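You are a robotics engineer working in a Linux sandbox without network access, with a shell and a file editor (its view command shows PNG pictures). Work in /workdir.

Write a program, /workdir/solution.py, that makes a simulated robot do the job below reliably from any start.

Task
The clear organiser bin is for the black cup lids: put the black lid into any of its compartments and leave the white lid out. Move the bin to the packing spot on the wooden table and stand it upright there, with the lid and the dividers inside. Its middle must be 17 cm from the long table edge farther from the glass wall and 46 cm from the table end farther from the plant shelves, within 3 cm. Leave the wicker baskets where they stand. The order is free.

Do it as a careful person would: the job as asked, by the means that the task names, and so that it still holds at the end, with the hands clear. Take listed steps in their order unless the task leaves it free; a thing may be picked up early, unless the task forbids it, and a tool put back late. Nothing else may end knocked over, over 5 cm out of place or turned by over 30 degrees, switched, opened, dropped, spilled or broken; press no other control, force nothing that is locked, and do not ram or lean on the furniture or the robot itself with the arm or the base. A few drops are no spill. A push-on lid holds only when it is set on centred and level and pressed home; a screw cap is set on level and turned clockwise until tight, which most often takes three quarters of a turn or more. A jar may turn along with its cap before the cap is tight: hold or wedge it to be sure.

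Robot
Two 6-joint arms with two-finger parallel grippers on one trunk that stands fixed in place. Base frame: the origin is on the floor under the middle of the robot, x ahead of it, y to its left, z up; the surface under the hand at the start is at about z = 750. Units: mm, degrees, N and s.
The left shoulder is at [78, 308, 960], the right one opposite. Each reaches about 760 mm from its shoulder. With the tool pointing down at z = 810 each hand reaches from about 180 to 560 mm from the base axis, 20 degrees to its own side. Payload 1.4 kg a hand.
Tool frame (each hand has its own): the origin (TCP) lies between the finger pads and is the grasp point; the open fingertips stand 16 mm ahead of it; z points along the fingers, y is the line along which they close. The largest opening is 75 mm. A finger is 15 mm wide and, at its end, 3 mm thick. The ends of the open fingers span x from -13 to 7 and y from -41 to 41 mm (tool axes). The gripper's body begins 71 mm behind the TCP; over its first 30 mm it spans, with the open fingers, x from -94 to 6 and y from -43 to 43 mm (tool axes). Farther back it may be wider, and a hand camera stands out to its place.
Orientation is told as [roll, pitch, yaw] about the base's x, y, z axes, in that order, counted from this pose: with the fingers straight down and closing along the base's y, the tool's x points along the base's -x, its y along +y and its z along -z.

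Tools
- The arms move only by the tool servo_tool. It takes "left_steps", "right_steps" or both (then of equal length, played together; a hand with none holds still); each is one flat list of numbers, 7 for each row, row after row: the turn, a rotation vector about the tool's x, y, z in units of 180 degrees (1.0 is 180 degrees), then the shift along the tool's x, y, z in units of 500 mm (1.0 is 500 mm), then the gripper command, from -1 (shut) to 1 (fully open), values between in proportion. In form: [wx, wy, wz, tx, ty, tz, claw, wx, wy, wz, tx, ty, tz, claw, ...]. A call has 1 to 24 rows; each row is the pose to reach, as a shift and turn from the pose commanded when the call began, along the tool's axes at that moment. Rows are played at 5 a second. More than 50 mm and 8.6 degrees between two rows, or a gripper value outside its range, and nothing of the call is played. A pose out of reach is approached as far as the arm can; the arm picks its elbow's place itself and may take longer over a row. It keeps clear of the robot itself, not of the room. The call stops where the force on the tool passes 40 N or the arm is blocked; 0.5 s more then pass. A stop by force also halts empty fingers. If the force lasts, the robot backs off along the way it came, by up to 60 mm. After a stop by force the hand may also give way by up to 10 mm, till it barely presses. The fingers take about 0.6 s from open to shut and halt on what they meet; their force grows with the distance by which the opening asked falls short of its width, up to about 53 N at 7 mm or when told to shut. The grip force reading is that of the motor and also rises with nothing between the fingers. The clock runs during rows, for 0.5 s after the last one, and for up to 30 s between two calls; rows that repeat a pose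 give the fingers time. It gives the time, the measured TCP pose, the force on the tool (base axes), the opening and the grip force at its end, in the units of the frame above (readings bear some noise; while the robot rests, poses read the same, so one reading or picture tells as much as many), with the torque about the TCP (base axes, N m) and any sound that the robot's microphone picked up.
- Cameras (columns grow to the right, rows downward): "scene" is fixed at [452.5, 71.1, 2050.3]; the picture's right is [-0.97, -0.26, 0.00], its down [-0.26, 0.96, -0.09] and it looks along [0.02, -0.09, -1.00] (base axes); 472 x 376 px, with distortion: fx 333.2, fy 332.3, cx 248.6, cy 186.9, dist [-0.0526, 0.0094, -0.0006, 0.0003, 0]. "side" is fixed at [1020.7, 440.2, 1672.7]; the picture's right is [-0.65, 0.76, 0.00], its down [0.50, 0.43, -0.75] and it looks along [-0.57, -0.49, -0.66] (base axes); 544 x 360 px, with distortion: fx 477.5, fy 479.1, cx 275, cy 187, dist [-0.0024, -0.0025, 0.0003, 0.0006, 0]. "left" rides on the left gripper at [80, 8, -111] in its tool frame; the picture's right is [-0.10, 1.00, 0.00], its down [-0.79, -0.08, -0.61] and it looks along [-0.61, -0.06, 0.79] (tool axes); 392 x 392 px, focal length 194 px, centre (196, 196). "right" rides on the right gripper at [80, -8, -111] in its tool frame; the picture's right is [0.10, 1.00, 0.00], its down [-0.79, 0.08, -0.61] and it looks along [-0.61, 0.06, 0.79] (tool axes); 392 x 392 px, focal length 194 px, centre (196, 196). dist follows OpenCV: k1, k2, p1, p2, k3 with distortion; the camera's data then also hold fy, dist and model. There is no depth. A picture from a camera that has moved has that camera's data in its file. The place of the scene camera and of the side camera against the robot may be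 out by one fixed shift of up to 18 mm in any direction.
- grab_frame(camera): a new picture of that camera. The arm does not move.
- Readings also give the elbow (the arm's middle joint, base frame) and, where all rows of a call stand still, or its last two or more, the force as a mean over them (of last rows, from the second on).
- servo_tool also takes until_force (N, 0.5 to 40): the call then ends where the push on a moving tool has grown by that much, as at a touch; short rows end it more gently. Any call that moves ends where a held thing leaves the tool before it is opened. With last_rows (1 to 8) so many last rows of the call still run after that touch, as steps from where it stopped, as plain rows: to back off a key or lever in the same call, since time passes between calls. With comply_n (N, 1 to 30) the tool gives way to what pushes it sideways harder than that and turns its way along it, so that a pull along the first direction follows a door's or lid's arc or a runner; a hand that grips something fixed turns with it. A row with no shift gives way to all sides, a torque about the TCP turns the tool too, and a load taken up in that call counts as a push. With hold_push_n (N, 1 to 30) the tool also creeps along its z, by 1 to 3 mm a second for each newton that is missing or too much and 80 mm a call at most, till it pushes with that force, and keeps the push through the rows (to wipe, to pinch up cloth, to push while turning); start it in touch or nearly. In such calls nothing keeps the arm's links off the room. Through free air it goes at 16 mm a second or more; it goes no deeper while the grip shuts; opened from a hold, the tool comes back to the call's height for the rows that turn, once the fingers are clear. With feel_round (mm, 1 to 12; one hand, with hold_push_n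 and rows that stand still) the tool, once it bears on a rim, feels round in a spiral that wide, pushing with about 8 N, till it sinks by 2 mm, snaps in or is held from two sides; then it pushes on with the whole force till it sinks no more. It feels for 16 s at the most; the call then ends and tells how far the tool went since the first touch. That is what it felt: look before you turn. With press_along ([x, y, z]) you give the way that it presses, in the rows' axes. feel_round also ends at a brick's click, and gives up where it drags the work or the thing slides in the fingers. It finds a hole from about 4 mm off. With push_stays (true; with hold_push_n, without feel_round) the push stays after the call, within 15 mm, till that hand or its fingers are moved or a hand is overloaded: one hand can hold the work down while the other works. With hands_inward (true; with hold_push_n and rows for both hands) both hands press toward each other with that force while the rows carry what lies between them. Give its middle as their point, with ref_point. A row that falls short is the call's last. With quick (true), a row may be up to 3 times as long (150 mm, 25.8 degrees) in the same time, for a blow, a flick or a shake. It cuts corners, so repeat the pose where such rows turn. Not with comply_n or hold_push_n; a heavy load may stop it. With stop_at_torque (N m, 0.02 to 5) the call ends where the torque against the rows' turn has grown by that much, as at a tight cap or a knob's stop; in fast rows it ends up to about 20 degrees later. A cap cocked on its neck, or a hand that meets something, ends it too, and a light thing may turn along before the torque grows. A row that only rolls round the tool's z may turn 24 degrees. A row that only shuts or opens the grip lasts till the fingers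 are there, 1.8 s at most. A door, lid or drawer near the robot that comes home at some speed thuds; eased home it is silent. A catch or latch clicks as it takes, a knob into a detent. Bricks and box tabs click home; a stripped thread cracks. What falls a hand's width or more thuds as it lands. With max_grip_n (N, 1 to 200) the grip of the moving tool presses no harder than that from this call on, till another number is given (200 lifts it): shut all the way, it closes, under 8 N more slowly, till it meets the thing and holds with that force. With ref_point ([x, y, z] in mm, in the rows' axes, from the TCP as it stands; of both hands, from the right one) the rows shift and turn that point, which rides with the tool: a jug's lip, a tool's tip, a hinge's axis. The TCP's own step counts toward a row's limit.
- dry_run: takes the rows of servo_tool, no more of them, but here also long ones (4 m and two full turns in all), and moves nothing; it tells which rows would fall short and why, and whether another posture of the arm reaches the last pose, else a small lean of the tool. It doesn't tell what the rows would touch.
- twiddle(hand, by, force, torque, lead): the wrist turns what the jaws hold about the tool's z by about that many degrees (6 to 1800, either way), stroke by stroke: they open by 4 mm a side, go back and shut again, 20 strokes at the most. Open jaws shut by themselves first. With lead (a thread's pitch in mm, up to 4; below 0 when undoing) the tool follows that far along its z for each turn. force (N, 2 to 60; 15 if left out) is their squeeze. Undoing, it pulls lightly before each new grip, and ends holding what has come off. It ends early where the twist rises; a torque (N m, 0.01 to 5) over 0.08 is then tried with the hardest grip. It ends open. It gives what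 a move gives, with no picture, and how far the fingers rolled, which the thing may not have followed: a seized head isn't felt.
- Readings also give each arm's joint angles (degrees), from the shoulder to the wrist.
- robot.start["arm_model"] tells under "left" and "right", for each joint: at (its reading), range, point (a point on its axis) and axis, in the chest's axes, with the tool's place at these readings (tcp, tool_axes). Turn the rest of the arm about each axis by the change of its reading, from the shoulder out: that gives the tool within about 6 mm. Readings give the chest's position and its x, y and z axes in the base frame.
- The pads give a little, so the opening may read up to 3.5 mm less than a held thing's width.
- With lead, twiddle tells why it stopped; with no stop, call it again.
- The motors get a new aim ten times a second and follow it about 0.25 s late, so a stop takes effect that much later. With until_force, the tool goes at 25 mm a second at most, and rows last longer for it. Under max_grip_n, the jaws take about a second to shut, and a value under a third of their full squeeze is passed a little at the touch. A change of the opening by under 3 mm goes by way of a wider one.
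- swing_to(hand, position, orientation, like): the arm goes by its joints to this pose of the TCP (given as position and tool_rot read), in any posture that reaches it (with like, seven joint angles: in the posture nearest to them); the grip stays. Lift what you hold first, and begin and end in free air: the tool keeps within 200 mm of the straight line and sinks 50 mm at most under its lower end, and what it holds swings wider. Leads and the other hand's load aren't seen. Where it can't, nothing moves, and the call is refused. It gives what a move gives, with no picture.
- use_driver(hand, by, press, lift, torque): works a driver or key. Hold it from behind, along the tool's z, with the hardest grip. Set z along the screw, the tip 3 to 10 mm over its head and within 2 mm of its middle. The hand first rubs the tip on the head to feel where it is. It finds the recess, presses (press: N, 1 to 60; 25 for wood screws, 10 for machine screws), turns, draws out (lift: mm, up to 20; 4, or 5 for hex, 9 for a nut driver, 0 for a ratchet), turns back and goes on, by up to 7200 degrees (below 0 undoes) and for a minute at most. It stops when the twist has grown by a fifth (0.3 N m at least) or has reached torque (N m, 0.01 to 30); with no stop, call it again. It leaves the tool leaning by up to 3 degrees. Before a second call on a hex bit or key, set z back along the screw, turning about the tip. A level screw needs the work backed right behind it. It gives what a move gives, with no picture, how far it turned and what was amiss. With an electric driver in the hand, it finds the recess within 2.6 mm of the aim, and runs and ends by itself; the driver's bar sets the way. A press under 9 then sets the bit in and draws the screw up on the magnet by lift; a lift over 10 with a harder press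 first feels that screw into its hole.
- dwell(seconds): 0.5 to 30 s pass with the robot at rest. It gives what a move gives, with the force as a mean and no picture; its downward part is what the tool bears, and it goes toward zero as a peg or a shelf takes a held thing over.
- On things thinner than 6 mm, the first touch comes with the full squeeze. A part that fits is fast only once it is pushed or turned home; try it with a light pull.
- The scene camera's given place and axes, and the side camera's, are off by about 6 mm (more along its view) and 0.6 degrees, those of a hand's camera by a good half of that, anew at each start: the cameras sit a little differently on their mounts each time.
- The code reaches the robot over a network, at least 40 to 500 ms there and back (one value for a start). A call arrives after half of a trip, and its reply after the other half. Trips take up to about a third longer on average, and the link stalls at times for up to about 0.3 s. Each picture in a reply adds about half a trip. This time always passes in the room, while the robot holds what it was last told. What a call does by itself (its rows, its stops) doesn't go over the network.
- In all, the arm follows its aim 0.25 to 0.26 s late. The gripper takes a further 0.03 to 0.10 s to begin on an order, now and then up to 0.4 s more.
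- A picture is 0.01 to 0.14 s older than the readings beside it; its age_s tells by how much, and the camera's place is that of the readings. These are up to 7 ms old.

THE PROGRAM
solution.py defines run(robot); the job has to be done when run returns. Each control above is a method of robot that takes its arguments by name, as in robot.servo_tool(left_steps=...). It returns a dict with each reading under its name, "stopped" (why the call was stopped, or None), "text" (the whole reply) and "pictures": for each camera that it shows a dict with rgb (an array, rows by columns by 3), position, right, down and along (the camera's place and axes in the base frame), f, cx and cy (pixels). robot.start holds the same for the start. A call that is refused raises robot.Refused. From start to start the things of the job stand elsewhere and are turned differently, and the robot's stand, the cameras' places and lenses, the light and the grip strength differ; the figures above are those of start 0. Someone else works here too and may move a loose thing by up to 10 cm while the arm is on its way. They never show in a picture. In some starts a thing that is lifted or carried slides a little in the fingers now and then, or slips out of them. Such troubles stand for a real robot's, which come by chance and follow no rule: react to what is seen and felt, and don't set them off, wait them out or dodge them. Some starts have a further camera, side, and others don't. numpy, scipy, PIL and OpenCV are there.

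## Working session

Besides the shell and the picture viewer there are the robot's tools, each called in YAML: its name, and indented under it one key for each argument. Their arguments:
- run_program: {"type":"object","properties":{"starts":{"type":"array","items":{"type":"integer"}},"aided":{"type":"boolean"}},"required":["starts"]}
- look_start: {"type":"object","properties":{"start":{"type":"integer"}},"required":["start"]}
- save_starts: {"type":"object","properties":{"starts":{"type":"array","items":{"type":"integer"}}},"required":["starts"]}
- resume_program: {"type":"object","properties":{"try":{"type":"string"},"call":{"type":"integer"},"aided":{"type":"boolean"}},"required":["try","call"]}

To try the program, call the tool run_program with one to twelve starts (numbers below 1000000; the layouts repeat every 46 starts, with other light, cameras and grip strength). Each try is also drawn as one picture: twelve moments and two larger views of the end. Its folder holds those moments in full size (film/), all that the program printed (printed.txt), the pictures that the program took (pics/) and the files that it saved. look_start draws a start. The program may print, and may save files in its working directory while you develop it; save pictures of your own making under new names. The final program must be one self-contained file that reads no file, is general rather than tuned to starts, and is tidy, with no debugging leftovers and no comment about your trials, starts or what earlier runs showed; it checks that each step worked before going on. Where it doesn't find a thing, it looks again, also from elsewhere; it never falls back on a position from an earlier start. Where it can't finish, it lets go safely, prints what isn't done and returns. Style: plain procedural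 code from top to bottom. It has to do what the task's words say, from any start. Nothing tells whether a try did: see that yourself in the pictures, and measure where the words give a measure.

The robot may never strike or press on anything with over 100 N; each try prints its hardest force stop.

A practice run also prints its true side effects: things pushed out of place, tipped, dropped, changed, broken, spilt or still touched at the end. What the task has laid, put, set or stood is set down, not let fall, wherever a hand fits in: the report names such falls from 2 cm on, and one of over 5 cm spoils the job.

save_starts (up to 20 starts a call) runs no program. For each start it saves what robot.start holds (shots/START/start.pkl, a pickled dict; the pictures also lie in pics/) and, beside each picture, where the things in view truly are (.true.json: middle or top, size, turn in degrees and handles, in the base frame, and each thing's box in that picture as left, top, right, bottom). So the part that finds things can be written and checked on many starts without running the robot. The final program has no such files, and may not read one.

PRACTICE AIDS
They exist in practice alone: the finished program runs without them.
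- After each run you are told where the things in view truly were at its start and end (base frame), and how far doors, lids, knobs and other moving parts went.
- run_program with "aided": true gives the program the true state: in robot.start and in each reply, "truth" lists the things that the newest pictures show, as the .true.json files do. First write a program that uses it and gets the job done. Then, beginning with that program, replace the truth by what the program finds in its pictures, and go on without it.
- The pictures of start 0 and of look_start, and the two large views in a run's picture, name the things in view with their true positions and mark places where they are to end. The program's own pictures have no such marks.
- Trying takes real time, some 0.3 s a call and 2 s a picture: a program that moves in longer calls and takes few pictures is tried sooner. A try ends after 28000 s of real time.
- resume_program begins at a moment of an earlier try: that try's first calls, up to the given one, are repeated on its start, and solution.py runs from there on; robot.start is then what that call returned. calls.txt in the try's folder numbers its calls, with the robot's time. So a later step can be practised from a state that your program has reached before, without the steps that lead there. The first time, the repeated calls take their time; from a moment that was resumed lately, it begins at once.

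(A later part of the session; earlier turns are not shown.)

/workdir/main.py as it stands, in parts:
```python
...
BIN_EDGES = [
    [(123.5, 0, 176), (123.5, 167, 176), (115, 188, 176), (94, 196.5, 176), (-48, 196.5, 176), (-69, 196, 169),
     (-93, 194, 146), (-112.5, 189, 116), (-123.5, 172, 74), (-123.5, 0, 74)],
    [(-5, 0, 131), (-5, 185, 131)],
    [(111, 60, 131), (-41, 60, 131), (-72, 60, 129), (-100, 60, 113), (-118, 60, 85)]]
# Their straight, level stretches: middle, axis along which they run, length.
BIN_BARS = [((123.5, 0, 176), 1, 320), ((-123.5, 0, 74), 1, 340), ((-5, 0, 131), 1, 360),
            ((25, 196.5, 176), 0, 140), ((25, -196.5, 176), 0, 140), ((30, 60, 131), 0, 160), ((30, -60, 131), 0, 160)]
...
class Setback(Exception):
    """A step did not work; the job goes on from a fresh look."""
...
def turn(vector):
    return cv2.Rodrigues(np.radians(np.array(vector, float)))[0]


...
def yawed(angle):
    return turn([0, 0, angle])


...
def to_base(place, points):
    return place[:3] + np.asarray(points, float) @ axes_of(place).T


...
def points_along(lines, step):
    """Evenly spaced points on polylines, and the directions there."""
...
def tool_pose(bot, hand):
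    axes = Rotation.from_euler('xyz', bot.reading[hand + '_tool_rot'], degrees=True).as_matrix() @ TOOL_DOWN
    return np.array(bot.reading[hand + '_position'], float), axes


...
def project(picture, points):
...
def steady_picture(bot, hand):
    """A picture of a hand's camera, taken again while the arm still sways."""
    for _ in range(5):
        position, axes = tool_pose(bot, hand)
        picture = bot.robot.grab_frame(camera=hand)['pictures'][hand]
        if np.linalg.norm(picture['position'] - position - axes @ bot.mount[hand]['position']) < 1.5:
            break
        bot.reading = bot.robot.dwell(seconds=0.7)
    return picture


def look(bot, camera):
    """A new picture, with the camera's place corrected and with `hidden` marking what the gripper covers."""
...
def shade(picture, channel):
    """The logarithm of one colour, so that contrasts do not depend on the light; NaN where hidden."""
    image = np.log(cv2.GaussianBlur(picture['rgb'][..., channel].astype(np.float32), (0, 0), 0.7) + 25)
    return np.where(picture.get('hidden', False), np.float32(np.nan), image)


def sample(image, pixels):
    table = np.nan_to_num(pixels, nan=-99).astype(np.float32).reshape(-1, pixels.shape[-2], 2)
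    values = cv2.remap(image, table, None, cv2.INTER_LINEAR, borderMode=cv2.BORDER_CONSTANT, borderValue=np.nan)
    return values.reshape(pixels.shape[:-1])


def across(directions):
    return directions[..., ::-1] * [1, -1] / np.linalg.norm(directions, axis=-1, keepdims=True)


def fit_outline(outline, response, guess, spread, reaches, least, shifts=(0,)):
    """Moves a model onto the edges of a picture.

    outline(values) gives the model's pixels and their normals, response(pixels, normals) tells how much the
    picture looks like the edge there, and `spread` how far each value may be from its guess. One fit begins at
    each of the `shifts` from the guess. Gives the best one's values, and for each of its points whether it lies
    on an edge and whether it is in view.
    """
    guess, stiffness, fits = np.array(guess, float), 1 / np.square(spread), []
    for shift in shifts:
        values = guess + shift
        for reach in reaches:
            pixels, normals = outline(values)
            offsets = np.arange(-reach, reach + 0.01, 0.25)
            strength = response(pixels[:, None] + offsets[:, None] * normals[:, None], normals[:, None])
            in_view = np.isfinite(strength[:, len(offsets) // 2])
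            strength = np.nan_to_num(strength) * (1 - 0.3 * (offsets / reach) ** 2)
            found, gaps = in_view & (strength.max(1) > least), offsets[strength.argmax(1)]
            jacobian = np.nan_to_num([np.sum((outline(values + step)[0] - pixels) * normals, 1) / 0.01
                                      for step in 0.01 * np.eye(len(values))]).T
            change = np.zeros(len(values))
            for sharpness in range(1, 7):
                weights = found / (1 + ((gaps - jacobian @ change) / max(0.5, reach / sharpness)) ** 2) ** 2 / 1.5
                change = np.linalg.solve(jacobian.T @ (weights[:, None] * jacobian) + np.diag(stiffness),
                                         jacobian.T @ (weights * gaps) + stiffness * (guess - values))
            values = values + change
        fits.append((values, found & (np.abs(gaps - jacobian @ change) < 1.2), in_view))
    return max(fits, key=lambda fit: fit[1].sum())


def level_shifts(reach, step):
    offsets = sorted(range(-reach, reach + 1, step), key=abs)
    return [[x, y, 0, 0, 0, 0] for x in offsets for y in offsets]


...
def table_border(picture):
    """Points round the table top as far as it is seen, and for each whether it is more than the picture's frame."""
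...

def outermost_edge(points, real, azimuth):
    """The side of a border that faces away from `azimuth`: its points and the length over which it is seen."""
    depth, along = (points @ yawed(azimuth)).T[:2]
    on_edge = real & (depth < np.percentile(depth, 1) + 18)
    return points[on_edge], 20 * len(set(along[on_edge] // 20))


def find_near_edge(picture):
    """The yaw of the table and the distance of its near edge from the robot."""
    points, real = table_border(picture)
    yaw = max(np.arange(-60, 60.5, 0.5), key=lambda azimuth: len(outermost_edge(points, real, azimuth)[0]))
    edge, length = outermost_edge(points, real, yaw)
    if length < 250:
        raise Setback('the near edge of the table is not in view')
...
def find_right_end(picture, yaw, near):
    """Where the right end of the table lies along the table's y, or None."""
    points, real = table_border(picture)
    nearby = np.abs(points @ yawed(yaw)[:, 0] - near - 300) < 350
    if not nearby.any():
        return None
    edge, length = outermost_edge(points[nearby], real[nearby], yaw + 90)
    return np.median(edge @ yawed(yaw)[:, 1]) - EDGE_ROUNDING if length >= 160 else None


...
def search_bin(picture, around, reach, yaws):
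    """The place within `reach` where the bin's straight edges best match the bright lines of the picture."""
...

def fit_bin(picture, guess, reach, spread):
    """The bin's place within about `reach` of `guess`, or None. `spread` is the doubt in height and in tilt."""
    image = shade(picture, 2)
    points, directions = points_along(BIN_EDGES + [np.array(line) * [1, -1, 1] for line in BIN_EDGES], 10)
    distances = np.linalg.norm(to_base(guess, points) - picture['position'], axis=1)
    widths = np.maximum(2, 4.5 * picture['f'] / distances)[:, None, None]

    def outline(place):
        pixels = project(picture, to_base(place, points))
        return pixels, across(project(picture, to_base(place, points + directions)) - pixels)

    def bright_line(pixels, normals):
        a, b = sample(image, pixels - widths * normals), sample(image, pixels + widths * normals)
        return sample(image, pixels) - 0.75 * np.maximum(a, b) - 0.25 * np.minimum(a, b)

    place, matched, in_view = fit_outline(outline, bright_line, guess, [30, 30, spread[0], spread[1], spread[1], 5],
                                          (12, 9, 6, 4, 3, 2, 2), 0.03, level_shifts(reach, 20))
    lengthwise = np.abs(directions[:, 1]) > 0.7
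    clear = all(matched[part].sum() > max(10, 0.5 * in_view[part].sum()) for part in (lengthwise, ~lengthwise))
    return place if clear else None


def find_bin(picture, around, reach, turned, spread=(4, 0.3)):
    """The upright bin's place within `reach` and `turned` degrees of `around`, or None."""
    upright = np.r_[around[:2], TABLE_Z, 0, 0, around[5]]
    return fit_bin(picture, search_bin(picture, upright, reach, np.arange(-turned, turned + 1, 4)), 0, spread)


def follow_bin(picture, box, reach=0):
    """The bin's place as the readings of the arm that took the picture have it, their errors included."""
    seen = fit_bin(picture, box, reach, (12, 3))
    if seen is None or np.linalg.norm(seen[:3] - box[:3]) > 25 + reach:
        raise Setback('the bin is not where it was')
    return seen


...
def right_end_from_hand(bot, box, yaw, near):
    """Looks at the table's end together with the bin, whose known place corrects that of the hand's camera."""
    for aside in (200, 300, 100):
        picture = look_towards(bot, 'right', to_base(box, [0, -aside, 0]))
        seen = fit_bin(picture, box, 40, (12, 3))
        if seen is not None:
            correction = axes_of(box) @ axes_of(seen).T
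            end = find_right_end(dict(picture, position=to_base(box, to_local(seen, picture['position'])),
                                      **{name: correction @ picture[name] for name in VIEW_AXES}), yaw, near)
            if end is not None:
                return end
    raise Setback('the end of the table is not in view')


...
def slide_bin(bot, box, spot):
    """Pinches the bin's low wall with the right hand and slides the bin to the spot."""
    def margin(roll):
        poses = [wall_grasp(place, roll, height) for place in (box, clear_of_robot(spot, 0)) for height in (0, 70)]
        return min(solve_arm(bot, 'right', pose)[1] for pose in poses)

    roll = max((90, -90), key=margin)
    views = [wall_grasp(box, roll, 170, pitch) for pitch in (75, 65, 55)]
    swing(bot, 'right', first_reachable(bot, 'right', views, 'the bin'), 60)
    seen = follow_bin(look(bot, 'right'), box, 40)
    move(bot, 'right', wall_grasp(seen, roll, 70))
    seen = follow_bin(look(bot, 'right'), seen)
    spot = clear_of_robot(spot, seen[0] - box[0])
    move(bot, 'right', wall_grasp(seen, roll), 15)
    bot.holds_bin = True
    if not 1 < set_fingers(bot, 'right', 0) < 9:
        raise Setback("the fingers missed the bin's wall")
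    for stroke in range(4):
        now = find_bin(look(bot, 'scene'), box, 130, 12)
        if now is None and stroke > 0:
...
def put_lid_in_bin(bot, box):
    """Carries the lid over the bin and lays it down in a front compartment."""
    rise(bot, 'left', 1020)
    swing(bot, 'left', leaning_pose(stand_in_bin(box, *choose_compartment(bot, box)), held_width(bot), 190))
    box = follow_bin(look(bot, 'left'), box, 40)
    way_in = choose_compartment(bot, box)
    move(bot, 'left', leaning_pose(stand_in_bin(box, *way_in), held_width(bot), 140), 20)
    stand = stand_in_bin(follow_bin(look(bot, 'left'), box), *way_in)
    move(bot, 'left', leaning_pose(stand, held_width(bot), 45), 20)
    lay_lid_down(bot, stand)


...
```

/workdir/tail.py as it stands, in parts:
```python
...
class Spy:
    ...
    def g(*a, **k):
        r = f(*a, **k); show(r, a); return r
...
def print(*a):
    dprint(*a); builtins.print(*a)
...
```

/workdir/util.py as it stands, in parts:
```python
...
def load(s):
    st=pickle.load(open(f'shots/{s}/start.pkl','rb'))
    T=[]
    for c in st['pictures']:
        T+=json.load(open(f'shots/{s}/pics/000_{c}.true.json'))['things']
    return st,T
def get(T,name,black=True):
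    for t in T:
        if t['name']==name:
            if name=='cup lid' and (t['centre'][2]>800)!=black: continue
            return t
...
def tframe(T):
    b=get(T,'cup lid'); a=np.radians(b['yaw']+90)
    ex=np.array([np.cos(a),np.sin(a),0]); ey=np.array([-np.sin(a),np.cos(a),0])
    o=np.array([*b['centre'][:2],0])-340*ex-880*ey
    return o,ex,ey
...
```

```bash
cd /workdir && cat > t73.py <<'E'
from util import *
import main as M
np.set_printoptions(linewidth=220,suppress=True,precision=1)
res=pickle.load(open('bin_best.pkl','rb'))
items=[(r['f'],r['best']) for r in res]+[(c['f'],c['old']) for c in pickle.load(open('bin_cases.pkl','rb')) if c['cam']=='right' and c['old'] is not None]
pics=[(pickle.load(open(f,'rb'))['pic'],p,f) for f,p in items]
def resp(pic,place,pts,d):
    im=pic.setdefault('sh',M.shade(pic,2)) if 'sh' not in pic else pic['sh']
    px=M.project(pic,M.to_base(place,pts)); n=M.across(M.project(pic,M.to_base(place,pts+d))-px)
    w=np.maximum(2,4.5*pic['f']/np.linalg.norm(M.to_base(place,pts)-pic['position'],axis=-1))[...,None]
    a,b=M.sample(im,px-w*n),M.sample(im,px+w*n)
    return np.clip(M.sample(im,px)-0.75*np.maximum(a,b)-0.25*np.minimum(a,b),-0.1,0.1)
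zs=np.arange(120,186,2.)
for name,xs,mk,d in (('back',np.arange(108,132,2.),lambda x,z:[(x,y,z) for y in np.arange(-160,161,10)],[0,1,0]),('side',np.arange(180,204,2.),lambda y,z:[(x,s*y,z) for x in np.arange(-40,91,10) for s in (1,-1)],[1,0,0])):
    P=np.array([[mk(x,z) for x in xs] for z in zs])
    for cam in ('left','right'):
        T=np.nanmean([np.nanmean(resp(p,pl,P,np.array(d)),-1) for p,pl,f in pics if cam in f[-10:]],0)
        print(name,cam,xs)
        for z,row in zip(zs,T): print(z,np.int32(row*1000))
E
python t73.py 2>/dev/null
```

```text
back left [108. 110. 112. 114. 116. 118. 120. 122. 124. 126. 128. 130.]
120.0 [-7 -7 -7 -8 -8 -8 -7 -8 -7 -6 -7 -8]
122.0 [ -9  -8  -8  -8  -8  -7  -7  -7  -7  -7  -8 -10]
124.0 [-11 -11 -10  -9  -9  -8  -8  -8  -9 -10 -10 -11]
126.0 [-13 -13 -11 -10  -9  -9  -9 -11 -12 -12 -11 -11]
128.0 [-13 -11 -10  -8  -8  -9 -10 -12 -12 -12 -11 -10]
130.0 [ -8  -6  -6  -5  -7  -9 -10 -11 -11 -11 -10 -10]
132.0 [ -5  -5  -5  -6  -8 -10 -11 -11 -11 -10  -9  -9]
134.0 [ -8  -8  -9 -10 -12 -12 -12 -11 -10  -9  -9 -10]
136.0 [-11 -12 -13 -13 -13 -12 -11 -10  -9  -9 -10 -13]
138.0 [-12 -13 -13 -12 -11 -10  -9  -9 -10 -10 -15 -28]
140.0 [-12 -12 -12 -10  -9  -9 -10 -10 -11 -18 -35 -55]
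142.0 [-12 -11 -10 -10  -9 -10 -10 -13 -23 -45 -66 -71]
144.0 [-11 -11 -10 -10 -10 -10 -15 -31 -57 -75 -72 -34]
146.0 [-11 -10 -10 -10 -11 -20 -43 -70 -80 -65  -9  46]
148.0 [-10 -10 -11 -14 -28 -57 -79 -78 -48  27  71  75]
150.0 [-11 -13 -21 -42 -70 -81 -71 -14  63  79  70   9]
152.0 [-18 -32 -55 -77 -78 -49  33  77  80  51 -30 -71]
154.0 [-43 -65 -78 -63 -10  64  79  75   7 -62 -79 -79]
156.0 [-69 -67 -35  24  74  78  49 -36 -75 -81 -72 -47]
158.0 [-45  -8  47  75  61   5 -60 -79 -77 -58 -33 -18]
160.0 [ 15  59  63  32 -26 -71 -78 -68 -43 -22 -14 -14]
162.0 [ 53  42   5 -46 -74 -72 -54 -31 -17 -14 -18 -28]
164.0 [ 23 -17 -57 -70 -61 -41 -23 -15 -17 -25 -38 -59]
166.0 [-33 -59 -62 -50 -32 -20 -18 -24 -32 -49 -72 -85]
168.0 [-55 -54 -41 -27 -21 -24 -29 -39 -64 -85 -89 -78]
170.0 [-47 -36 -27 -26 -28 -33 -52 -82 -90 -89 -58  13]
172.0 [-35 -30 -28 -31 -44 -72 -90 -92 -80   0  66  86]
174.0 [-30 -31 -39 -60 -85 -92 -85 -24  64  84  90  64]
176.0 [-37 -51 -75 -90 -81 -38  46  81  89  87  -9 -69]
178.0 [-65 -81 -73 -40  18  73  86  85  12 -69 -81 -84]
180.0 [-62 -39  -1  51  80  75  27 -54 -80 -83 -82 -73]
182.0 [-12  30  65  61  29 -28 -73 -82 -82 -75 -57 -37]
184.0 [ 39  42  27 -11 -56 -79 -81 -75 -59 -40 -24 -15]
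back right [108. 110. 112. 114. 116. 118. 120. 122. 124. 126. 128. 130.]
120.0 [ -8  -9 -10  -9  -9 -10 -10  -9  -9  -9  -7  -7]
122.0 [-10 -11 -10 -11 -12 -11  -9 -10 -10  -9  -8 -10]
124.0 [-15 -14 -13 -12 -11  -8  -8  -9  -8  -8 -10 -11]
126.0 [-13 -12 -11  -9  -8  -8  -7  -7  -8 -11 -11 -10]
128.0 [ -9  -9  -7  -6  -6  -5  -6  -8 -11 -10  -9  -9]
130.0 [ -4  -2  -2  -3  -3  -6  -9 -11 -10  -9  -9  -8]
132.0 [ -2  -3  -4  -5  -8 -11 -12 -10 -10  -9  -8  -7]
134.0 [ -6  -7  -8 -10 -13 -13 -10 -10  -9  -7  -7  -9]
136.0 [ -9 -11 -13 -14 -14 -11  -9  -8  -7  -9 -10 -11]
138.0 [-12 -14 -14 -12 -10  -9  -7  -8 -10 -12 -12 -11]
140.0 [-13 -14 -11 -10  -8  -7  -9 -12 -14 -14 -12 -25]
142.0 [-12 -11  -9  -8  -8 -10 -13 -15 -14 -17 -38 -73]
144.0 [-10  -9  -9  -9 -12 -15 -15 -14 -24 -54 -77 -71]
146.0 [ -9  -9 -11 -14 -16 -15 -15 -34 -69 -75 -60  33]
148.0 [-10 -13 -17 -17 -14 -19 -48 -77 -71 -30  75  84]
150.0 [-16 -18 -17 -16 -30 -66 -74 -60  26  86  89  -2]
152.0 [-18 -18 -22 -44 -73 -67 -31  85  91  67 -51 -73]
154.0 [-18 -27 -55 -66 -50  26  92  86  -6 -70 -78 -69]
156.0 [-33 -58 -55 -29  78  83  61 -58 -77 -79 -50 -27]
158.0 [-57 -50  11  84  78  -1 -71 -78 -70 -37 -24 -20]
160.0 [-32  62  80  59 -54 -77 -81 -55 -30 -22 -20 -22]
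162.0 [ 83  76   5 -74 -82 -74 -41 -25 -20 -21 -27 -34]
164.0 [ 51 -49 -81 -83 -57 -30 -21 -20 -24 -32 -36 -30]
166.0 [-76 -85 -75 -41 -24 -19 -22 -29 -37 -34 -34 -82]
168.0 [-83 -60 -31 -21 -22 -30 -38 -39 -29 -63 -89 -80]
170.0 [-44 -27 -23 -28 -36 -41 -33 -37 -87 -81 -69   1]
172.0 [-24 -26 -33 -34 -30 -24 -77 -84 -71 -36  79  97]
174.0 [-24 -32 -34 -27 -53 -81 -70 -55  49  97  98  73]
176.0 [-41 -33 -36 -80 -71 -57   6  96  98  95 -23 -68]
178.0 [-25 -59 -67 -58 -29  85  95  97  19 -67 -84 -93]
180.0 [-67 -61 -46  48  94  93  62 -63 -85 -94 -91 -60]
182.0 [-51   8  92  93  80 -44 -85 -94 -94 -71 -44 -37]
184.0 [ 79  95  86  -6 -84 -93 -95 -80 -47 -37 -34 -30]
side left [180. 182. 184. 186. 188. 190. 192. 194. 196. 198. 200. 202.]
120.0 [-38 -32 -17 -23  -7 -15  -8  -6 -47 -62 -38 -18]
122.0 [-36 -38 -15 -21 -13  -6 -13  -4 -42 -65 -42 -21]
124.0 [-27 -36 -25 -14 -19  -3 -17  -7 -35 -65 -46 -23]
126.0 [-18 -38 -35  -9 -23  -7 -19 -12 -27 -60 -50 -27]
128.0 [-13 -35 -40 -14 -20 -10 -16 -14 -23 -52 -54 -29]
130.0 [-11 -29 -41 -27 -12 -15  -9 -13 -24 -44 -55 -31]
132.0 [-11 -21 -39 -37  -7 -19  -8 -10 -25 -39 -53 -35]
134.0 [-11 -16 -36 -39  -9 -13 -11  -6 -25 -34 -46 -38]
136.0 [-12 -13 -27 -39 -21  -3 -18  -6 -23 -34 -43 -41]
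138.0 [-16 -10 -19 -39 -30   3 -20  -8 -21 -37 -41 -43]
140.0 [-23  -8 -14 -35 -32  -2 -11 -12 -13 -40 -40 -39]
142.0 [-31 -14 -12 -26 -32 -14   0 -21  -7 -36 -36 -34]
144.0 [-36 -22 -12 -22 -35 -20   5 -27  -9 -34 -39 -30]
146.0 [-34 -31 -16 -19 -31 -20   1 -15 -14 -30 -41 -29]
148.0 [-32 -37 -21 -17 -25 -17  -9  -3 -17 -28 -42 -30]
150.0 [-27 -34 -27 -18 -21 -18 -14   1 -19 -30 -39 -30]
152.0 [-22 -34 -35 -23 -21 -13 -12  -8 -14 -33 -36 -32]
154.0 [-18 -32 -37 -31 -25 -10  -6 -19  -4 -33 -34 -31]
156.0 [-17 -26 -36 -39 -32  -9   2 -13  -6 -31 -34 -30]
158.0 [-16 -20 -33 -41 -39 -13  12  -3 -20 -24 -37 -30]
160.0 [-16 -18 -28 -39 -50 -22  15  12 -28 -21 -36 -27]
162.0 [-13 -15 -20 -32 -56 -34  11  31 -20 -31 -32 -28]
164.0 [-13 -14 -16 -27 -53 -48   0  44  -8 -53 -26 -29]
166.0 [-13 -13 -15 -19 -48 -66 -18  53   8 -62 -26 -31]
168.0 [-13 -13 -15 -14 -41 -72 -38  51  44 -58 -42 -34]
170.0 [-14 -14 -15 -13 -29 -69 -63  33  64 -53 -65 -30]
172.0 [-14 -12 -13 -10 -18 -61 -81  -1  75 -29 -76 -30]
174.0 [-11 -10 -13 -15 -18 -48 -86 -38  76  15 -75 -39]
176.0 [-15 -16 -19 -22 -20 -31 -83 -71  72  57 -72 -56]
178.0 [-20 -21 -19 -21 -17 -19 -78 -78  50  70 -58 -65]
180.0 [-20 -20 -18 -20 -17 -17 -62 -78  10  71 -30 -71]
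182.0 [-20 -20 -17 -17 -16 -14 -45 -77 -22  62  -1 -68]
184.0 [-19 -18 -15 -17 -17 -16 -37 -68 -43  38  18 -49]
side right [180. 182. 184. 186. 188. 190. 192. 194. 196. 198. 200. 202.]
120.0 [ -7 -22 -26 -21 -25 -25 -25 -25 -21 -13 -16 -27]
122.0 [-17 -25 -32 -22 -21 -20 -22 -21 -19 -18 -18 -24]
124.0 [-19 -26 -27 -12 -15 -20 -22 -20 -19 -22 -28 -29]
126.0 [-19 -21 -23 -13 -16 -20 -20 -21 -28 -33 -29 -23]
128.0 [-18 -20 -24 -17 -17 -22 -27 -30 -32 -32 -19  -9]
130.0 [-21 -23 -31 -27 -21 -23 -28 -28 -23 -15  -7  -2]
132.0 [-29 -34 -36 -24 -14 -14 -19 -19 -16 -16  -8  -6]
134.0 [-34 -30 -25  -6   0 -11 -23 -21 -19 -14  -8 -13]
136.0 [-25  -9  -7  -6 -12 -22 -24 -19 -16 -19 -25 -25]
138.0 [ -9  -4 -13 -19 -19 -17 -20 -20 -25 -33 -29 -24]
140.0 [-11  -8 -21 -26 -19 -17 -19 -22 -29 -37 -31 -27]
142.0 [-13 -15 -33 -31 -17 -12 -22 -32 -35 -36 -29 -22]
144.0 [-19 -18 -24 -23 -11 -13 -23 -31 -35 -34 -20  -3]
146.0 [-21 -18 -23 -24 -19 -19 -26 -34 -35 -30 -17  -8]
148.0 [-19 -17 -21 -22 -13 -15 -33 -43 -44 -31 -14 -13]
150.0 [-24 -19 -20 -20 -28 -53 -61 -51 -30 -18  -9  12]
152.0 [-33 -38 -50 -61 -68 -65 -44 -10  30  59  45  20]
154.0 [-58 -63 -67 -67 -45  18  69  74  61  19 -40 -69]
156.0 [-64 -48  -1  43  67  73  52 -17 -71 -76 -74 -64]
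158.0 [ 21  30  54  43   0 -26 -61 -78 -75 -59 -40 -28]
160.0 [  9 -17 -15 -20 -37 -58 -58 -51 -38 -27 -21 -19]
162.0 [-21 -12 -12 -27 -38 -40 -38 -32 -20 -15 -21 -22]
164.0 [  3  -6 -26 -31 -30 -28 -27 -23 -20 -16 -20 -22]
166.0 [-17 -26 -29 -33 -27 -26 -25 -21 -18 -17 -20 -38]
168.0 [-29 -31 -30 -26 -27 -25 -22 -19 -16 -28 -39 -36]
170.0 [-32 -31 -25 -24 -23 -19 -18 -25 -28 -31 -42 -48]
172.0 [-26 -26 -26 -21 -10 -15 -43 -77 -80 -72 -36 -26]
174.0 [-25 -22 -29 -44 -64 -89 -96 -88 -43  17  54  70]
176.0 [-64 -65 -63 -76 -80 -48   4  71  91  90  63   4]
178.0 [-49 -23  -2  15  23  53  72  60  18 -40 -75 -77]
180.0 [ 19   9  12   5  -4  -4  -6 -23 -50 -60 -66 -56]
182.0 [-47 -47 -24 -12  -6 -14 -34 -44 -45 -45 -38 -24]
184.0 [-19   0   4   5 -11 -27 -39 -37 -32 -29 -30 -27]
```

```bash
cd /workdir && cp main.py main_v5.py && python - <<'E'
s=open('main.py').read()
s=s.replace("""    [(111, 60, 131), (-41, 60, 131), (-72, 60, 129), (-100, 60, 113), (-118, 60, 85)]]
""","""    [(111, 60, 131), (-41, 60, 131), (-72, 60, 129), (-100, 60, 113), (-118, 60, 85)]]
BIN_LEDGE = [(121.5, 0, 154), (121.5, 166, 154), (113, 186, 154), (93, 194, 154), (-70, 194, 154)]
""")
s=s.replace('''def fit_bin(picture, guess, reach, spread):
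    """The bin's place within about `reach` of `guess`, or None. `spread` is the doubt in height and in tilt."""
    image = shade(picture, 2)
    points, directions = points_along(BIN_EDGES + [np.array(line) * [1, -1, 1] for line in BIN_EDGES], 10)
''','''def fit_bin(picture, guess, spread, shifts=(0,)):
    """The bin's place near `guess`, or None. `spread` is the doubt in height and in tilt.

    Only from nearby does the ledge under the rim show as a line of its own.
    """
    image = shade(picture, 2)
    lines = BIN_EDGES + [BIN_LEDGE] * int(np.linalg.norm(guess[:3] - picture['position']) < 700)
    points, directions = points_along(lines + [np.array(line) * [1, -1, 1] for line in lines], 10)
''')
s=s.replace("(12, 9, 6, 4, 3, 2, 2), 0.03, level_shifts(reach, 20))","(12, 9, 6, 4, 3, 2, 2), 0.03, shifts)")
open('main.py','w').write(s)
E
cat > t74.py <<'E'
import sys,time,itertools
from util import *
import main as M
from multiprocessing import Pool
np.set_printoptions(linewidth=200,suppress=True,precision=1)
cases=[c for c in pickle.load(open('bin_best.pkl','rb')) if c['k']==0]+[dict(c,best=c['old']) for c in pickle.load(open('bin_cases.pkl','rb')) if c['cam']=='right' and c['k']==0 and c['old'] is not None and c['f'][5:8]>'030']
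fo=M.fit_outline
def allfits(pic,guess,shifts):
    out=[]
    def spy(o,r,g,sp,re,le,sh):
        for s in shifts: out.append(fo(o,r,g,sp,re,le,[s]))
        return out[0]
    M.fit_outline=spy; M.fit_bin(pic,guess,(16,4)); return out
G=list(itertools.product((-6,-3,0,3,6),(-3,0,3),(-20,0,20),(-20,0,20)))
def job(c):
    pic=pickle.load(open(c['f'],'rb'))['pic']; g=c['scene']; arm=g[:3]-pic['position']
    sh=[np.r_[M.turn([rx,ry,0])@arm-arm+[dx,dy,0],rx,ry,0] for rx,ry,dx,dy in G]
    fits=allfits(pic,g,sh)
    best=max(fits,key=lambda f:f[1].sum()); near=lambda f:np.abs(f[0]-best[0])[:3].max()<7
    second=max([f for f in fits if not near(f)],key=lambda f:f[1].sum())
    hit=np.array([near(f) and f[1].sum()>second[1].sum() for f in fits])
    return dict(c,best=best[0],hit=hit,txt=f"{c['f'][5:-4]} {best[0]-g} n {best[1].sum()}/{best[2].sum()} hits {hit.sum()} 2nd {second[1].sum()} {(second[0]-best[0])[:3]} old {(c['best']-best[0])[:3]}")
if __name__=='__main__':
    cv2.setNumThreads(1)
    with Pool(2) as p: res=p.map(job,cases)
    for r in res: print(r['txt'])
    pickle.dump(res,open('bin_best2.pkl','wb'))
E
time OMP_NUM_THREADS=1 python t74.py | sed 's/  */ /g'
```

```text
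024_start10/g070_left [18. -5.7 -5. -2.2 3.9 2.3] n 170/201 hits 22 2nd 122 [-35.9 2.8 31.1] old [0.4 0.1 0.2]
024_start11/g107_left [ -2.1 -10.1 1.7 -0. 1.1 2.5] n 151/183 hits 37 2nd 104 [ 6.5 -8.4 -5.5] old [ 0.3 -0.2 0.4]
024_start13/g075_left [-16.4 42.8 -14.2 4.5 3.2 -1.6] n 133/163 hits 14 2nd 119 [-0.1 -9.8 -0.9] old [-13.3 1.3 -12.9]
024_start13/g091_left [-14.4 43.8 -16.7 5.2 3. -1.3] n 117/152 hits 11 2nd 98 [ 4.5 -11.3 -5.3] old [ 1.2 -2.6 -0.8]
024_start14/g092_left [ -5.6 -15.9 18.9 -6.2 1.7 1.2] n 113/140 hits 24 2nd 87 [ 41.5 9.3 -37. ] old [0.3 0.1 0.3]
024_start15/g085_left [ -2.6 -13. 11.8 0.3 -0.8 -0.6] n 128/163 hits 42 2nd 92 [ 1.9 29.8 0.4] old [ 0.3 -0.1 0.2]
024_start2/g082_left [-11.9 -35.4 25.3 -4.4 -0.8 -0.4] n 142/160 hits 20 2nd 109 [10.6 -3.4 -8.8] old [1.2 0. 0.1]
024_start20/g075_left [ 2.9 40.8 -10.5 1.8 3.2 1.5] n 147/189 hits 14 2nd 114 [ 6.4 -13.8 -5. ] old [ 0. -0.2 0.2]
024_start21/g085_left [ 0.1 3.6 2.7 -2.2 2.6 1.2] n 166/202 hits 28 2nd 124 [ 14.4 1.3 -11.7] old [ 0.9 -0.2 -0.3]
024_start5/g096_left [ 6.4 33.1 -15.7 2.9 3.3 1.3] n 145/189 hits 18 2nd 105 [ 0.5 -25.4 -0.9] old [0.4 0. 0.1]
024_start7/g075_left [-2.4 6.7 -2.3 -2.7 3.2 4.3] n 159/201 hits 21 2nd 123 [ 9.5 -6.8 -2.2] old [ 0.9 0.2 -0.3]
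024_start8/g070_left [ 16.6 8. -13.3 4.6 1.8 -1.9] n 157/199 hits 24 2nd 103 [ 2.5 30.5 2.7] old [0.3 0.3 0.2]
024_start8/g086_left [ 19.2 10.5 -14.6 5.1 1.8 -1.1] n 134/161 hits 16 2nd 109 [ 7.2 -2.8 -5.7] old [0.2 0.2 0.1]
029_start12/g074_left [ 12.9 5.2 -14.6 2. 2.7 -0.8] n 141/163 hits 27 2nd 97 [12.5 3.2 11.5] old [-0.1 0.4 0.2]
029_start13/g098_left [-12. 41.2 -16.5 4.4 3.6 -1.7] n 138/153 hits 14 2nd 119 [-0.5 11.5 1.6] old [0.3 0.7 0.2]
029_start3/g079_left [12.7 4.1 0.8 -1.7 4.1 1. ] n 132/187 hits 19 2nd 99 [ 2.1 -20.5 -0.5] old [0.4 0.6 0.1]
029_start4/g074_left [ 3.9 44.9 -17.4 4.1 1.9 0.4] n 134/158 hits 12 2nd 114 [ -0.4 -23.9 -1.5] old [0.4 0. 0.2]
029_start5/g099_left [ 8.1 28.1 -18.1 2.7 3. 0.9] n 135/180 hits 15 2nd 108 [ 0.4 -17.9 -0.7] old [ 0.9 0.2 -0.5]
029_start8/g076_left [ 23. 8.2 -17. 5.2 1.3 -0.9] n 124/197 hits 7 2nd 102 [-5.9 6.8 7.4] old [ 0.8 0.4 -0.1]
029_start9/g075_left [25.3 -3.8 -2.2 -1. 1.2 0.3] n 130/156 hits 18 2nd 92 [ 10.5 -20.2 0.5] old [0.1 0.5 0.1]
031_start1/g077_left [-0.1 16.8 6.9 -1. -0.6 0.4] n 150/187 hits 22 2nd 112 [ 9. -9.4 -0.1] old [ 0.6 0.8 -0.5]
031_start10/g096_left [ 22.4 -12.2 -8.4 -2.4 2.9 1.2] n 139/204 hits 8 2nd 119 [-11.8 3.3 8.7] old [ 1.6 0.2 -0.4]
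031_start14/g097_left [ -6.2 -15.2 20.2 -5.9 1.5 1.4] n 146/170 hits 19 2nd 110 [14.1 -0.7 -8.2] old [0.7 0. 0.1]
031_start15/g077_left [ -1. -14.6 14.2 0. -1.3 -0.1] n 146/190 hits 22 2nd 107 [-12. 3. 9.] old [ 0.4 -0. 0.2]
031_start29/g098_left [-22.3 -1.7 4. 0.6 -0.3 -0.6] n 108/152 hits 14 2nd 83 [ 7. -2. -2.9] old [0.2 0.3 0.1]
031_start32/g078_left [ 5.3 12.4 11.3 -0.3 -1.4 -1.2] n 146/191 hits 29 2nd 112 [ 8. -6.1 -2.9] old [0. 0.4 0.2]
031_start5/g079_left [ 9.4 27.9 -17.5 2.6 3. 1. ] n 137/194 hits 14 2nd 112 [ 0.1 -9.7 -0.2] old [ 0.9 0.7 -0.4]
031_start6/g092_left [ -4.8 -30. 8.9 -8.4 -1.3 1.5] n 154/184 hits 22 2nd 117 [ 15.8 14.8 -18.1] old [ 0.4 0.5 -0.1]
032_start48/g076_left [ -5.1 -27.4 33. -5. 0.1 0.9] n 123/179 hits 12 2nd 112 [ 4.9 -7.7 -1.5] old [ 3.9 -0.2 -2.4]
032_start49/g079_left [ 7.3 1.1 1.7 -1.9 2.1 1.3] n 138/193 hits 19 2nd 122 [-7.4 2.2 5.2] old [0.3 0.8 0.4]
032_start51/g079_left [ 13.8 17.5 -17. 2.5 2.9 0.6] n 143/192 hits 20 2nd 108 [ -0.1 -21.8 -0.3] old [0.3 0.3 0.3]
032_start53/g081_left [ 2.7 4.5 -2. -3.7 3.1 3.1] n 167/189 hits 21 2nd 136 [ 18.7 1. -14. ] old [ 0.4 -0.2 0.1]
032_start55/g076_left [-14.2 -2.9 0.8 -1.3 1.2 1.8] n 150/196 hits 24 2nd 119 [-8.5 -5.1 7.8] old [ 0.4 0.3 -0. ]
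032_start57/g071_left [-9.4 16.5 4.6 -1.4 2.1 2. ] n 145/177 hits 18 2nd 110 [ 0.8 -22.7 0.5] old [-0.1 0.5 0.5]
032_start59/g094_left [ -7.9 23.1 -23.1 5. 1.8 -1.4] n 154/184 hits 12 2nd 119 [-0.5 14.7 1.7] old [0.2 0.3 0.3]
032_start59/g106_left [ -7.5 24.4 -23.5 5.1 1.7 -1.6] n 148/180 hits 14 2nd 116 [-0.3 14. 1.6] old [0.3 0.1 0.2]
032_start62/g074_left [ 6.2 2.7 -7.7 -1.9 3.4 0.5] n 142/197 hits 19 2nd 104 [-0.6 29.3 -0.1] old [ 0.3 -0.1 0.2]
032_start63/g074_left [ -0.9 -30.7 25.7 -6. 0.5 3.7] n 137/187 hits 12 2nd 113 [ 6.7 -7.6 -2.9] old [0.7 0.1 0. ]
032_start64/g100_left [-19.6 -1.6 0.8 -1.8 2.4 -0.3] n 149/171 hits 20 2nd 121 [14.6 -8.8 -8.8] old [ 0.8 0.7 -0.1]
032_start65/g076_left [ 7. 24.5 -9. 4.1 1.2 -0.4] n 142/192 hits 16 2nd 109 [ 1.5 25.3 1.5] old [ 0.6 0.9 -0.2]
031_start1/g014_right [-7. 21.3 4.2 -0.6 -0.4 2.7] n 143/145 hits 19 2nd 100 [ 7.8 -7.7 0.3] old [ 0.2 -0. 0.2]
031_start10/g016_right [ 28. -12.3 8.1 1.8 -1.1 -3.7] n 137/137 hits 9 2nd 108 [-16.8 2.3 -7.5] old [ 0.3 -0.4 0.2]
031_start14/g013_right [-11.5 9.5 -7.2 -0.5 2.1 -0.7] n 224/227 hits 58 2nd 137 [38.3 -1.9 -3.3] old [ 0.2 0.3 -0.1]
031_start14/g019_right [ 4.3 8.2 3.9 -1.1 1.1 -0.4] n 144/145 hits 29 2nd 100 [ 9.9 -3.9 15. ] old [ 0.1 -0.1 0.2]
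031_start15/g014_right [-15.7 -13.7 -11.3 -0.1 3.4 -0.7] n 149/158 hits 23 2nd 105 [-14.5 1.5 -9.6] old [ 0.1 -0.1 0.1]
031_start29/g014_right [-27.4 -7.9 6.3 -0.9 0.4 1.7] n 134/135 hits 14 2nd 96 [-11.4 -6.8 -11.9] old [0.2 0. 0.2]
031_start32/g014_right [-16. 9.3 -4.1 0.5 2.3 0.1] n 152/153 hits 21 2nd 113 [-12.2 -7.3 -10.5] old [0.1 0.4 0. ]
031_start5/g014_right [-1.5 2.2 -5.3 -0.2 1.9 1.8] n 144/153 hits 28 2nd 106 [-14.7 1.4 -9. ] old [ 0.2 -0. 0.1]
031_start6/g014_right [-6. 9.2 -2.1 0.3 1.1 0. ] n 137/151 hits 24 2nd 102 [-11.6 -7.8 -10.4] old [ 0.2 -0.2 0.2]
032_start48/g013_right [-14.2 2.5 -26.4 -0.6 2. 0.8] n 213/222 hits 59 2nd 174 [ 9.9 -2.3 -4.7] old [-0.2 0.5 -0.1]
032_start48/g019_right [ 2. -4.8 -7.6 -1.4 1.4 0.8] n 148/154 hits 27 2nd 105 [-14.2 1.8 -9.7] old [ 0.2 -0.2 0. ]
032_start49/g013_right [-2.2 2.5 -9. 1.4 3.3 -2.7] n 213/228 hits 38 2nd 147 [ 1. 32.2 1.4] old [ 0.9 -0.2 -0.1]
032_start49/g019_right [ -3.2 -12.4 -8.2 -0.2 3.4 -2.5] n 149/156 hits 25 2nd 108 [-15.3 1.6 -8.1] old [ 0.2 -0.2 0.1]
032_start51/g013_right [ 1.6 -1. -19. 0.1 1.1 1.6] n 189/221 hits 47 2nd 139 [ 13.7 -13. -9. ] old [ 0.4 -0.1 -0.1]
032_start51/g019_right [ 6.3 -1.1 -6.4 0.5 1.9 1.7] n 138/150 hits 27 2nd 102 [10.9 -1. 14.4] old [ 0.2 -0.1 0.1]
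032_start53/g013_right [-9.6 29.4 5.1 3.1 2. 0.3] n 212/220 hits 62 2nd 143 [ 2.6 -12.2 -2.3] old [ 1.1 -0. -0. ]
032_start53/g019_right [-10.6 7.8 -9.7 1.7 3.8 -0.2] n 150/156 hits 21 2nd 105 [ -0.2 -16.9 -0.4] old [ 0.5 -0.3 0. ]
032_start55/g014_right [-10.5 1.6 7.6 0.8 -0.3 2.6] n 138/144 hits 21 2nd 99 [ 18.9 -18.1 0.2] old [ 0.2 -0.1 0.2]
032_start57/g014_right [-23.9 18.2 -8.2 0.3 3.1 3. ] n 145/147 hits 16 2nd 104 [ 1.1 -28.3 0.1] old [ 0.2 -0.1 0.1]
032_start59/g013_right [-14.5 -18.5 -13.1 -1.8 0.3 0.6] n 226/231 hits 47 2nd 148 [22.6 4.8 5.5] old [ 0.4 -0.1 0. ]
032_start59/g019_right [-7. -9.3 6.5 -1.2 -1. 0.8] n 144/149 hits 29 2nd 104 [-13.2 1.8 -11.6] old [0.1 0.1 0. ]
032_start62/g014_right [-0.7 2.6 -6.5 0.6 2.8 -1.8] n 140/156 hits 31 2nd 103 [ -1.1 -40.3 -0.2] old [0.4 0.2 0.1]
032_start63/g014_right [-6.8 -0.1 2. 1.6 0.5 0.2] n 139/146 hits 23 2nd 107 [-14. 1.2 -10.3] old [ 0.2 -0.4 0.3]
032_start64/g014_right [-19.4 2.8 3.7 0.5 0.3 -1.5] n 120/133 hits 28 2nd 96 [-14. -0.5 -9.9] old [0.4 0.4 0.2]
032_start65/g014_right [ 4.1 1. 5.3 0.5 -1.7 0.6] n 140/146 hits 36 2nd 103 [-13.5 1.9 -11.2] old [0.1 0.1 0.1]
real	2m48.906s
user	4m58.011s
sys	0m16.211s
```

```bash
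cd /workdir && cat > t75.py <<'E'
from util import *
import itertools
res=pickle.load(open('bin_best2.pkl','rb'))
G=np.array(list(itertools.product((-6,-3,0,3,6),(-3,0,3),(-20,0,20),(-20,0,20))))
H=np.array([r['hit'] for r in res])
for name,sel in dict(ry0=G[:,1]==0, ry_pm=G[:,1]!=0, rx3=np.isin(G[:,0],(-6,0,6)), rx33=np.isin(G[:,0],(-3,3)),dy0=G[:,3]==0,all=G[:,0]<99).items():
    print(name,sel.sum(),np.sort(H[:,sel].sum(1))[:12])
for k in range(4): print({int(v):round(H[:,G[:,k]==v].mean(),2) for v in np.unique(G[:,k])})
E
python t75.py
```

```text
ry0 45 [1 3 3 3 3 4 5 5 5 5 5 5]
ry_pm 90 [4 5 7 7 7 7 8 8 8 8 8 8]
rx3 81 [4 5 5 6 6 7 7 8 8 8 9 9]
rx33 54 [2 3 3 4 4 4 4 5 5 5 5 5]
dy0 45 [0 1 2 3 3 3 4 5 5 5 6 6]
all 135 [ 7  8  9 11 12 12 12 12 14 14 14 14]
{-6: np.float64(0.11), -3: np.float64(0.18), 0: np.float64(0.22), 3: np.float64(0.21), 6: np.float64(0.15)}
{-3: np.float64(0.11), 0: np.float64(0.21), 3: np.float64(0.2)}
{-20: np.float64(0.16), 0: np.float64(0.2), 20: np.float64(0.15)}
{-20: np.float64(0.13), 0: np.float64(0.2), 20: np.float64(0.18)}
```

```bash
cd /workdir && cat > t76.py <<'E'
from util import *
import main as M,glob
from types import SimpleNamespace as S
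np.set_printoptions(linewidth=220,suppress=True,precision=1)
for r in sorted(glob.glob('runs/032*')):
    out=[]
    for f in sorted(glob.glob(r+'/g*_left.pkl')):
        d=pickle.load(open(f,'rb')); p,a=M.tool_pose(S(reading=d['reading']),'left')
        out.append((d['pic']['position']-p)@a-d['shift']['left']-d['mount']['left']['position'])
    if out: print(r,np.linalg.norm(out,axis=1),np.mean(out,0), sum('dwell' in l for l in open(r+'/log.txt')))
E
python t76.py
```

```text
runs/032_start48 [0.8 0.8 0.7 0.9 0.6 0.4 0.9 0.4 0.7 0.7 0.7 1.  0.7 0.9 1.3 0.6 0.9 0.5 0.6 0.6 1.  0.7 0.5 0.9] [-0.2  0.6  0.1] 0
runs/032_start49 [0.7 0.4 0.4 0.7 0.7 0.7 1.  0.6 0.6 0.9 0.7 0.7] [-0.4 -0.2 -0.2] 0
runs/032_start51 [1.  0.6 0.4 1.1 0.7 0.9 0.9 1.1 0.7 0.4 1.5 0.6] [-0.7 -0.1 -0.1] 0
runs/032_start53 [0.8 0.8 1.1 1.  0.7 0.6 1.3 0.8 1.3 1.2 0.9 0.7] [-0.4  0.7  0.3] 0
runs/032_start55 [1.  0.5 0.8 1.  0.5 0.7 0.7 0.8 0.6 0.6 0.8 0.8] [0.2 0.  0.5] 1
runs/032_start57 [1.1 0.6 0.6 0.7 0.8 0.5 0.7 0.9 0.9 1.  0.6 0.8] [-0.1  0.7  0.2] 0
runs/032_start59 [1.4 1.3 1.  0.8 1.2 1.5 0.8 1.1 1.3 1.5 1.7 1.2 1.1 1.4 1.4 1.2 1.3 1.3 1.2 1.1 1.3] [1.1 0.3 0.5] 8
runs/032_start62 [0.3 0.5 0.4 0.7 0.4 0.7 1.4 0.5 0.7 0.6 1.4 0.9] [-0.4 -0.  -0.2] 0
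runs/032_start63 [0.6 0.3 0.3 0.6 0.6 0.5 0.6 0.2 0.6 0.4 0.9 0.3] [ 0.1 -0.2  0. ] 0
runs/032_start64 [0.7 0.7 0.5 0.7 0.9 1.4 0.8 0.6 1.  0.7 0.8 0.7 0.3 0.9 1.2 0.8 0.4] [0.4 0.6 0.1] 1
runs/032_start65 [0.8 0.7 0.8 0.6 1.1 1.1 0.9 1.1 1.1 1.2 1.  1.3] [0.7 0.2 0.5] 1
```

```bash
cd /workdir && ls shots | tr '\n' ' '; python - <<'E'
s=open('main.py').read()
s=s.replace('''def outermost_edge(points, real, azimuth):
    """The side of a border that faces away from `azimuth`: its points and the length over which it is seen."""
    depth, along = (points @ yawed(azimuth)).T[:2]
    on_edge = real & (depth < np.percentile(depth, 1) + 18)
    return points[on_edge], 20 * len(set(along[on_edge] // 20))


def find_near_edge(picture):
    """The yaw of the table and the distance of its near edge from the robot."""
    points, real = table_border(picture)
    yaw = max(np.arange(-60, 60.5, 0.5), key=lambda azimuth: len(outermost_edge(points, real, azimuth)[0]))
    edge, length = outermost_edge(points, real, yaw)
''','''def outer_edge(points, real, azimuth, jut):
    """The side of a border that faces away from `azimuth`: its points and the length over which it is seen.

    Wooden parts under the table top may show beyond that side by as much as `jut`.
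    """
    depth, along = (points @ yawed(azimuth)).T[:2]
    bands = real & (np.abs(depth - np.percentile(depth, 1) - np.arange(0, jut, 2)[:, None]) < 6)
    on_edge = bands[bands.sum(1).argmax()]
    return points[on_edge], 20 * len(set(along[on_edge] // 20))


def find_near_edge(picture):
    """The yaw of the table and the distance of its near edge from the robot."""
    points, real = table_border(picture)
    yaw = max(np.arange(-60, 60.5, 0.5), key=lambda azimuth: len(outer_edge(points, real, azimuth, 90)[0]))
    edge, length = outer_edge(points, real, yaw, 90)
''')
s=s.replace("outermost_edge(points[nearby], real[nearby], yaw + 90)","outer_edge(points[nearby], real[nearby], yaw + 90, 14)")
s=s.replace("offsets = np.arange(-reach, reach + 0.01, 0.25)","offsets = np.linspace(-reach, reach, 33)")
s=s.replace("@ bot.mount[hand]['position']) < 1.5","@ bot.mount[hand]['position']) < 2.2")
s=s.replace('''    return fit_bin(picture, search_bin(picture, upright, reach, np.arange(-turned, turned + 1, 4)), 0, spread)


def follow_bin(picture, box, reach=0):
    """The bin's place as the readings of the arm that took the picture have it, their errors included."""
    seen = fit_bin(picture, box, reach, (12, 3))
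    if seen is None or np.linalg.norm(seen[:3] - box[:3]) > 25 + reach:
        raise Setback('the bin is not where it was')
    return seen
''','''    return fit_bin(picture, search_bin(picture, upright, reach, np.arange(-turned, turned + 1, 4)), spread)


def refit_bin(picture, box):
    """The bin's place as the readings of the arm that took the picture have it, their errors included; or None.

    The fits begin from the places where the bin would appear if the hand leaned and lay off its readings.
    """
    ray = box[:3] - picture['position']
    errors = product((0, -3, 3, -6, 6), (0, -3, 3), (0, -20, 20), (0, -20, 20))
    return fit_bin(picture, box, (16, 4), [np.r_[turn([a, b, 0]) @ ray - ray + [x, y, 0], a, b, 0] for a, b, x, y in errors])


def follow_bin(picture, box, reach):
    seen = refit_bin(picture, box)
    if seen is None or np.linalg.norm(seen[:3] - box[:3]) > reach:
        raise Setback('the bin is not where it was')
    return seen
''')
s=s.replace("from types import SimpleNamespace","from itertools import product\nfrom types import SimpleNamespace")
s=s.replace("seen = fit_bin(picture, box, 40, (12, 3))","seen = refit_bin(picture, box)")
s=s.replace("follow_bin(look(bot, 'right'), box, 40)","follow_bin(look(bot, 'right'), box, 70)")
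s=s.replace("follow_bin(look(bot, 'right'), seen)","follow_bin(look(bot, 'right'), seen, 25)")
s=s.replace("follow_bin(look(bot, 'left'), box, 40)","follow_bin(look(bot, 'left'), box, 70)")
s=s.replace("follow_bin(look(bot, 'left'), box)","follow_bin(look(bot, 'left'), box, 25)")
open('main.py','w').write(s)
E
cat > t77.py <<'E'
from util import *
import main as M, main_v5 as O, glob,re
np.set_printoptions(linewidth=220,suppress=True,precision=1)
rows=[]
for s in sorted(os.listdir('shots'),key=int):
    st,T=load(s); pic=st['pictures']['scene']; o,ex,ey=tframe(T); yaw=np.degrees(np.arctan2(ex[1],ex[0]))
    b=get(T,'clear organiser bin')
    out=[]
    for m in (O,M):
        try:
            y,n=m.find_near_edge(pic); e=m.find_right_end(pic,y,n)
            p=o+460*ey
            out+=[y-yaw,n-p@M.yawed(y)[:,0],np.nan if e is None else e-(o+170*ex)@M.yawed(y)[:,1]]
        except m.Setback: out+=[np.nan]*3
    rows.append(out)
    if np.nanmax(np.abs(np.array(out[:3])-out[3:])*[5,1,1])>2.5 or np.isnan(out[2])!=np.isnan(out[5]): print(s,np.array(out))
rows=np.array(rows); print(len(rows),np.nanmean(rows,0),np.nanstd(rows,0),np.nanmax(np.abs(rows),0),np.isnan(rows).sum(0))
for r in sorted(glob.glob('runs/03[12]*')):
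    f=r+'/g010_scene.pkl'
    if not os.path.exists(f): continue
    pic=pickle.load(open(f,'rb'))['pic']; out=[]
    hand=glob.glob(r+'/g013_right.pkl')
    for m in (O,M):
        y,n=m.find_near_edge(pic); e=m.find_right_end(pic,y,n)
        if e is None and hand: e=m.find_right_end(pickle.load(open(hand[0],'rb'))['pic'],y,n)
        out+=[y,n,np.nan if e is None else e]
    print(r,np.array(out))
E
python t77.py
```

```text
0 1 10 11 12 13 14 15 16 17 18 19 2 20 21 22 23 24 25 26 27 28 29 3 30 31 32 33 34 35 36 37 39 4 5 6 7 8 9 39 [-0.  -1.6  4.  -0.  -1.7  4. ] [ 0.4 11.8 15.6  0.4 11.8 15.6] [ 1.4 28.  33.1  1.1 28.7 33. ] [0 0 8 0 0 8]
runs/031_start1 [  45.2  216.7 -725.1   45.2  216.5 -725.3]
runs/031_start10 [  -0.5  252.5 -646.2   -0.5  252.5 -646.2]
runs/031_start14 [  -0.8  223.2 -707.3   -0.8  223.2 -708.1]
runs/031_start15 [  -0.5  288.9 -639.9   -0.5  288.8 -639.8]
runs/031_start29 [  45.   201.1 -625.5   45.   201.  -625.3]
runs/031_start32 [  45.3  171.9 -719.6   45.4  171.4 -720. ]
runs/031_start5 [  -0.1  275.5 -713.9   -0.1  275.5 -713.9]
runs/031_start6 [  45.1  217.3 -665.1   45.2  217.1 -665.7]
runs/032_start48 [  -0.1  225.4 -651.2   -0.1  225.4 -652. ]
runs/032_start49 [  -0.3  268.9 -682.7   -0.3  268.9 -682.7]
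runs/032_start51 [   0.2  267.5 -695.     0.2  267.5 -697. ]
runs/032_start53 [  -0.1  173.8 -613.2   -0.2  174.  -614.8]
runs/032_start55 [  47.6  215.8 -648.    44.3  243.5 -605.5]
runs/032_start57 [  -0.   254.4 -712.    -0.   254.6 -711.6]
runs/032_start59 [  -0.1  289.7 -621.1   -0.1  289.7 -621.2]
runs/032_start62 [   0.4  211.2 -712.1    0.4  211.2 -713.5]
runs/032_start63 [   0.5  283.1 -646.3    0.4  283.2 -645.8]
runs/032_start64 [   0.4  296.6 -699.2    0.3  296.7 -698.9]
runs/032_start65 [  -0.1  236.1 -657.3   -0.1  236.1 -657.3]
```

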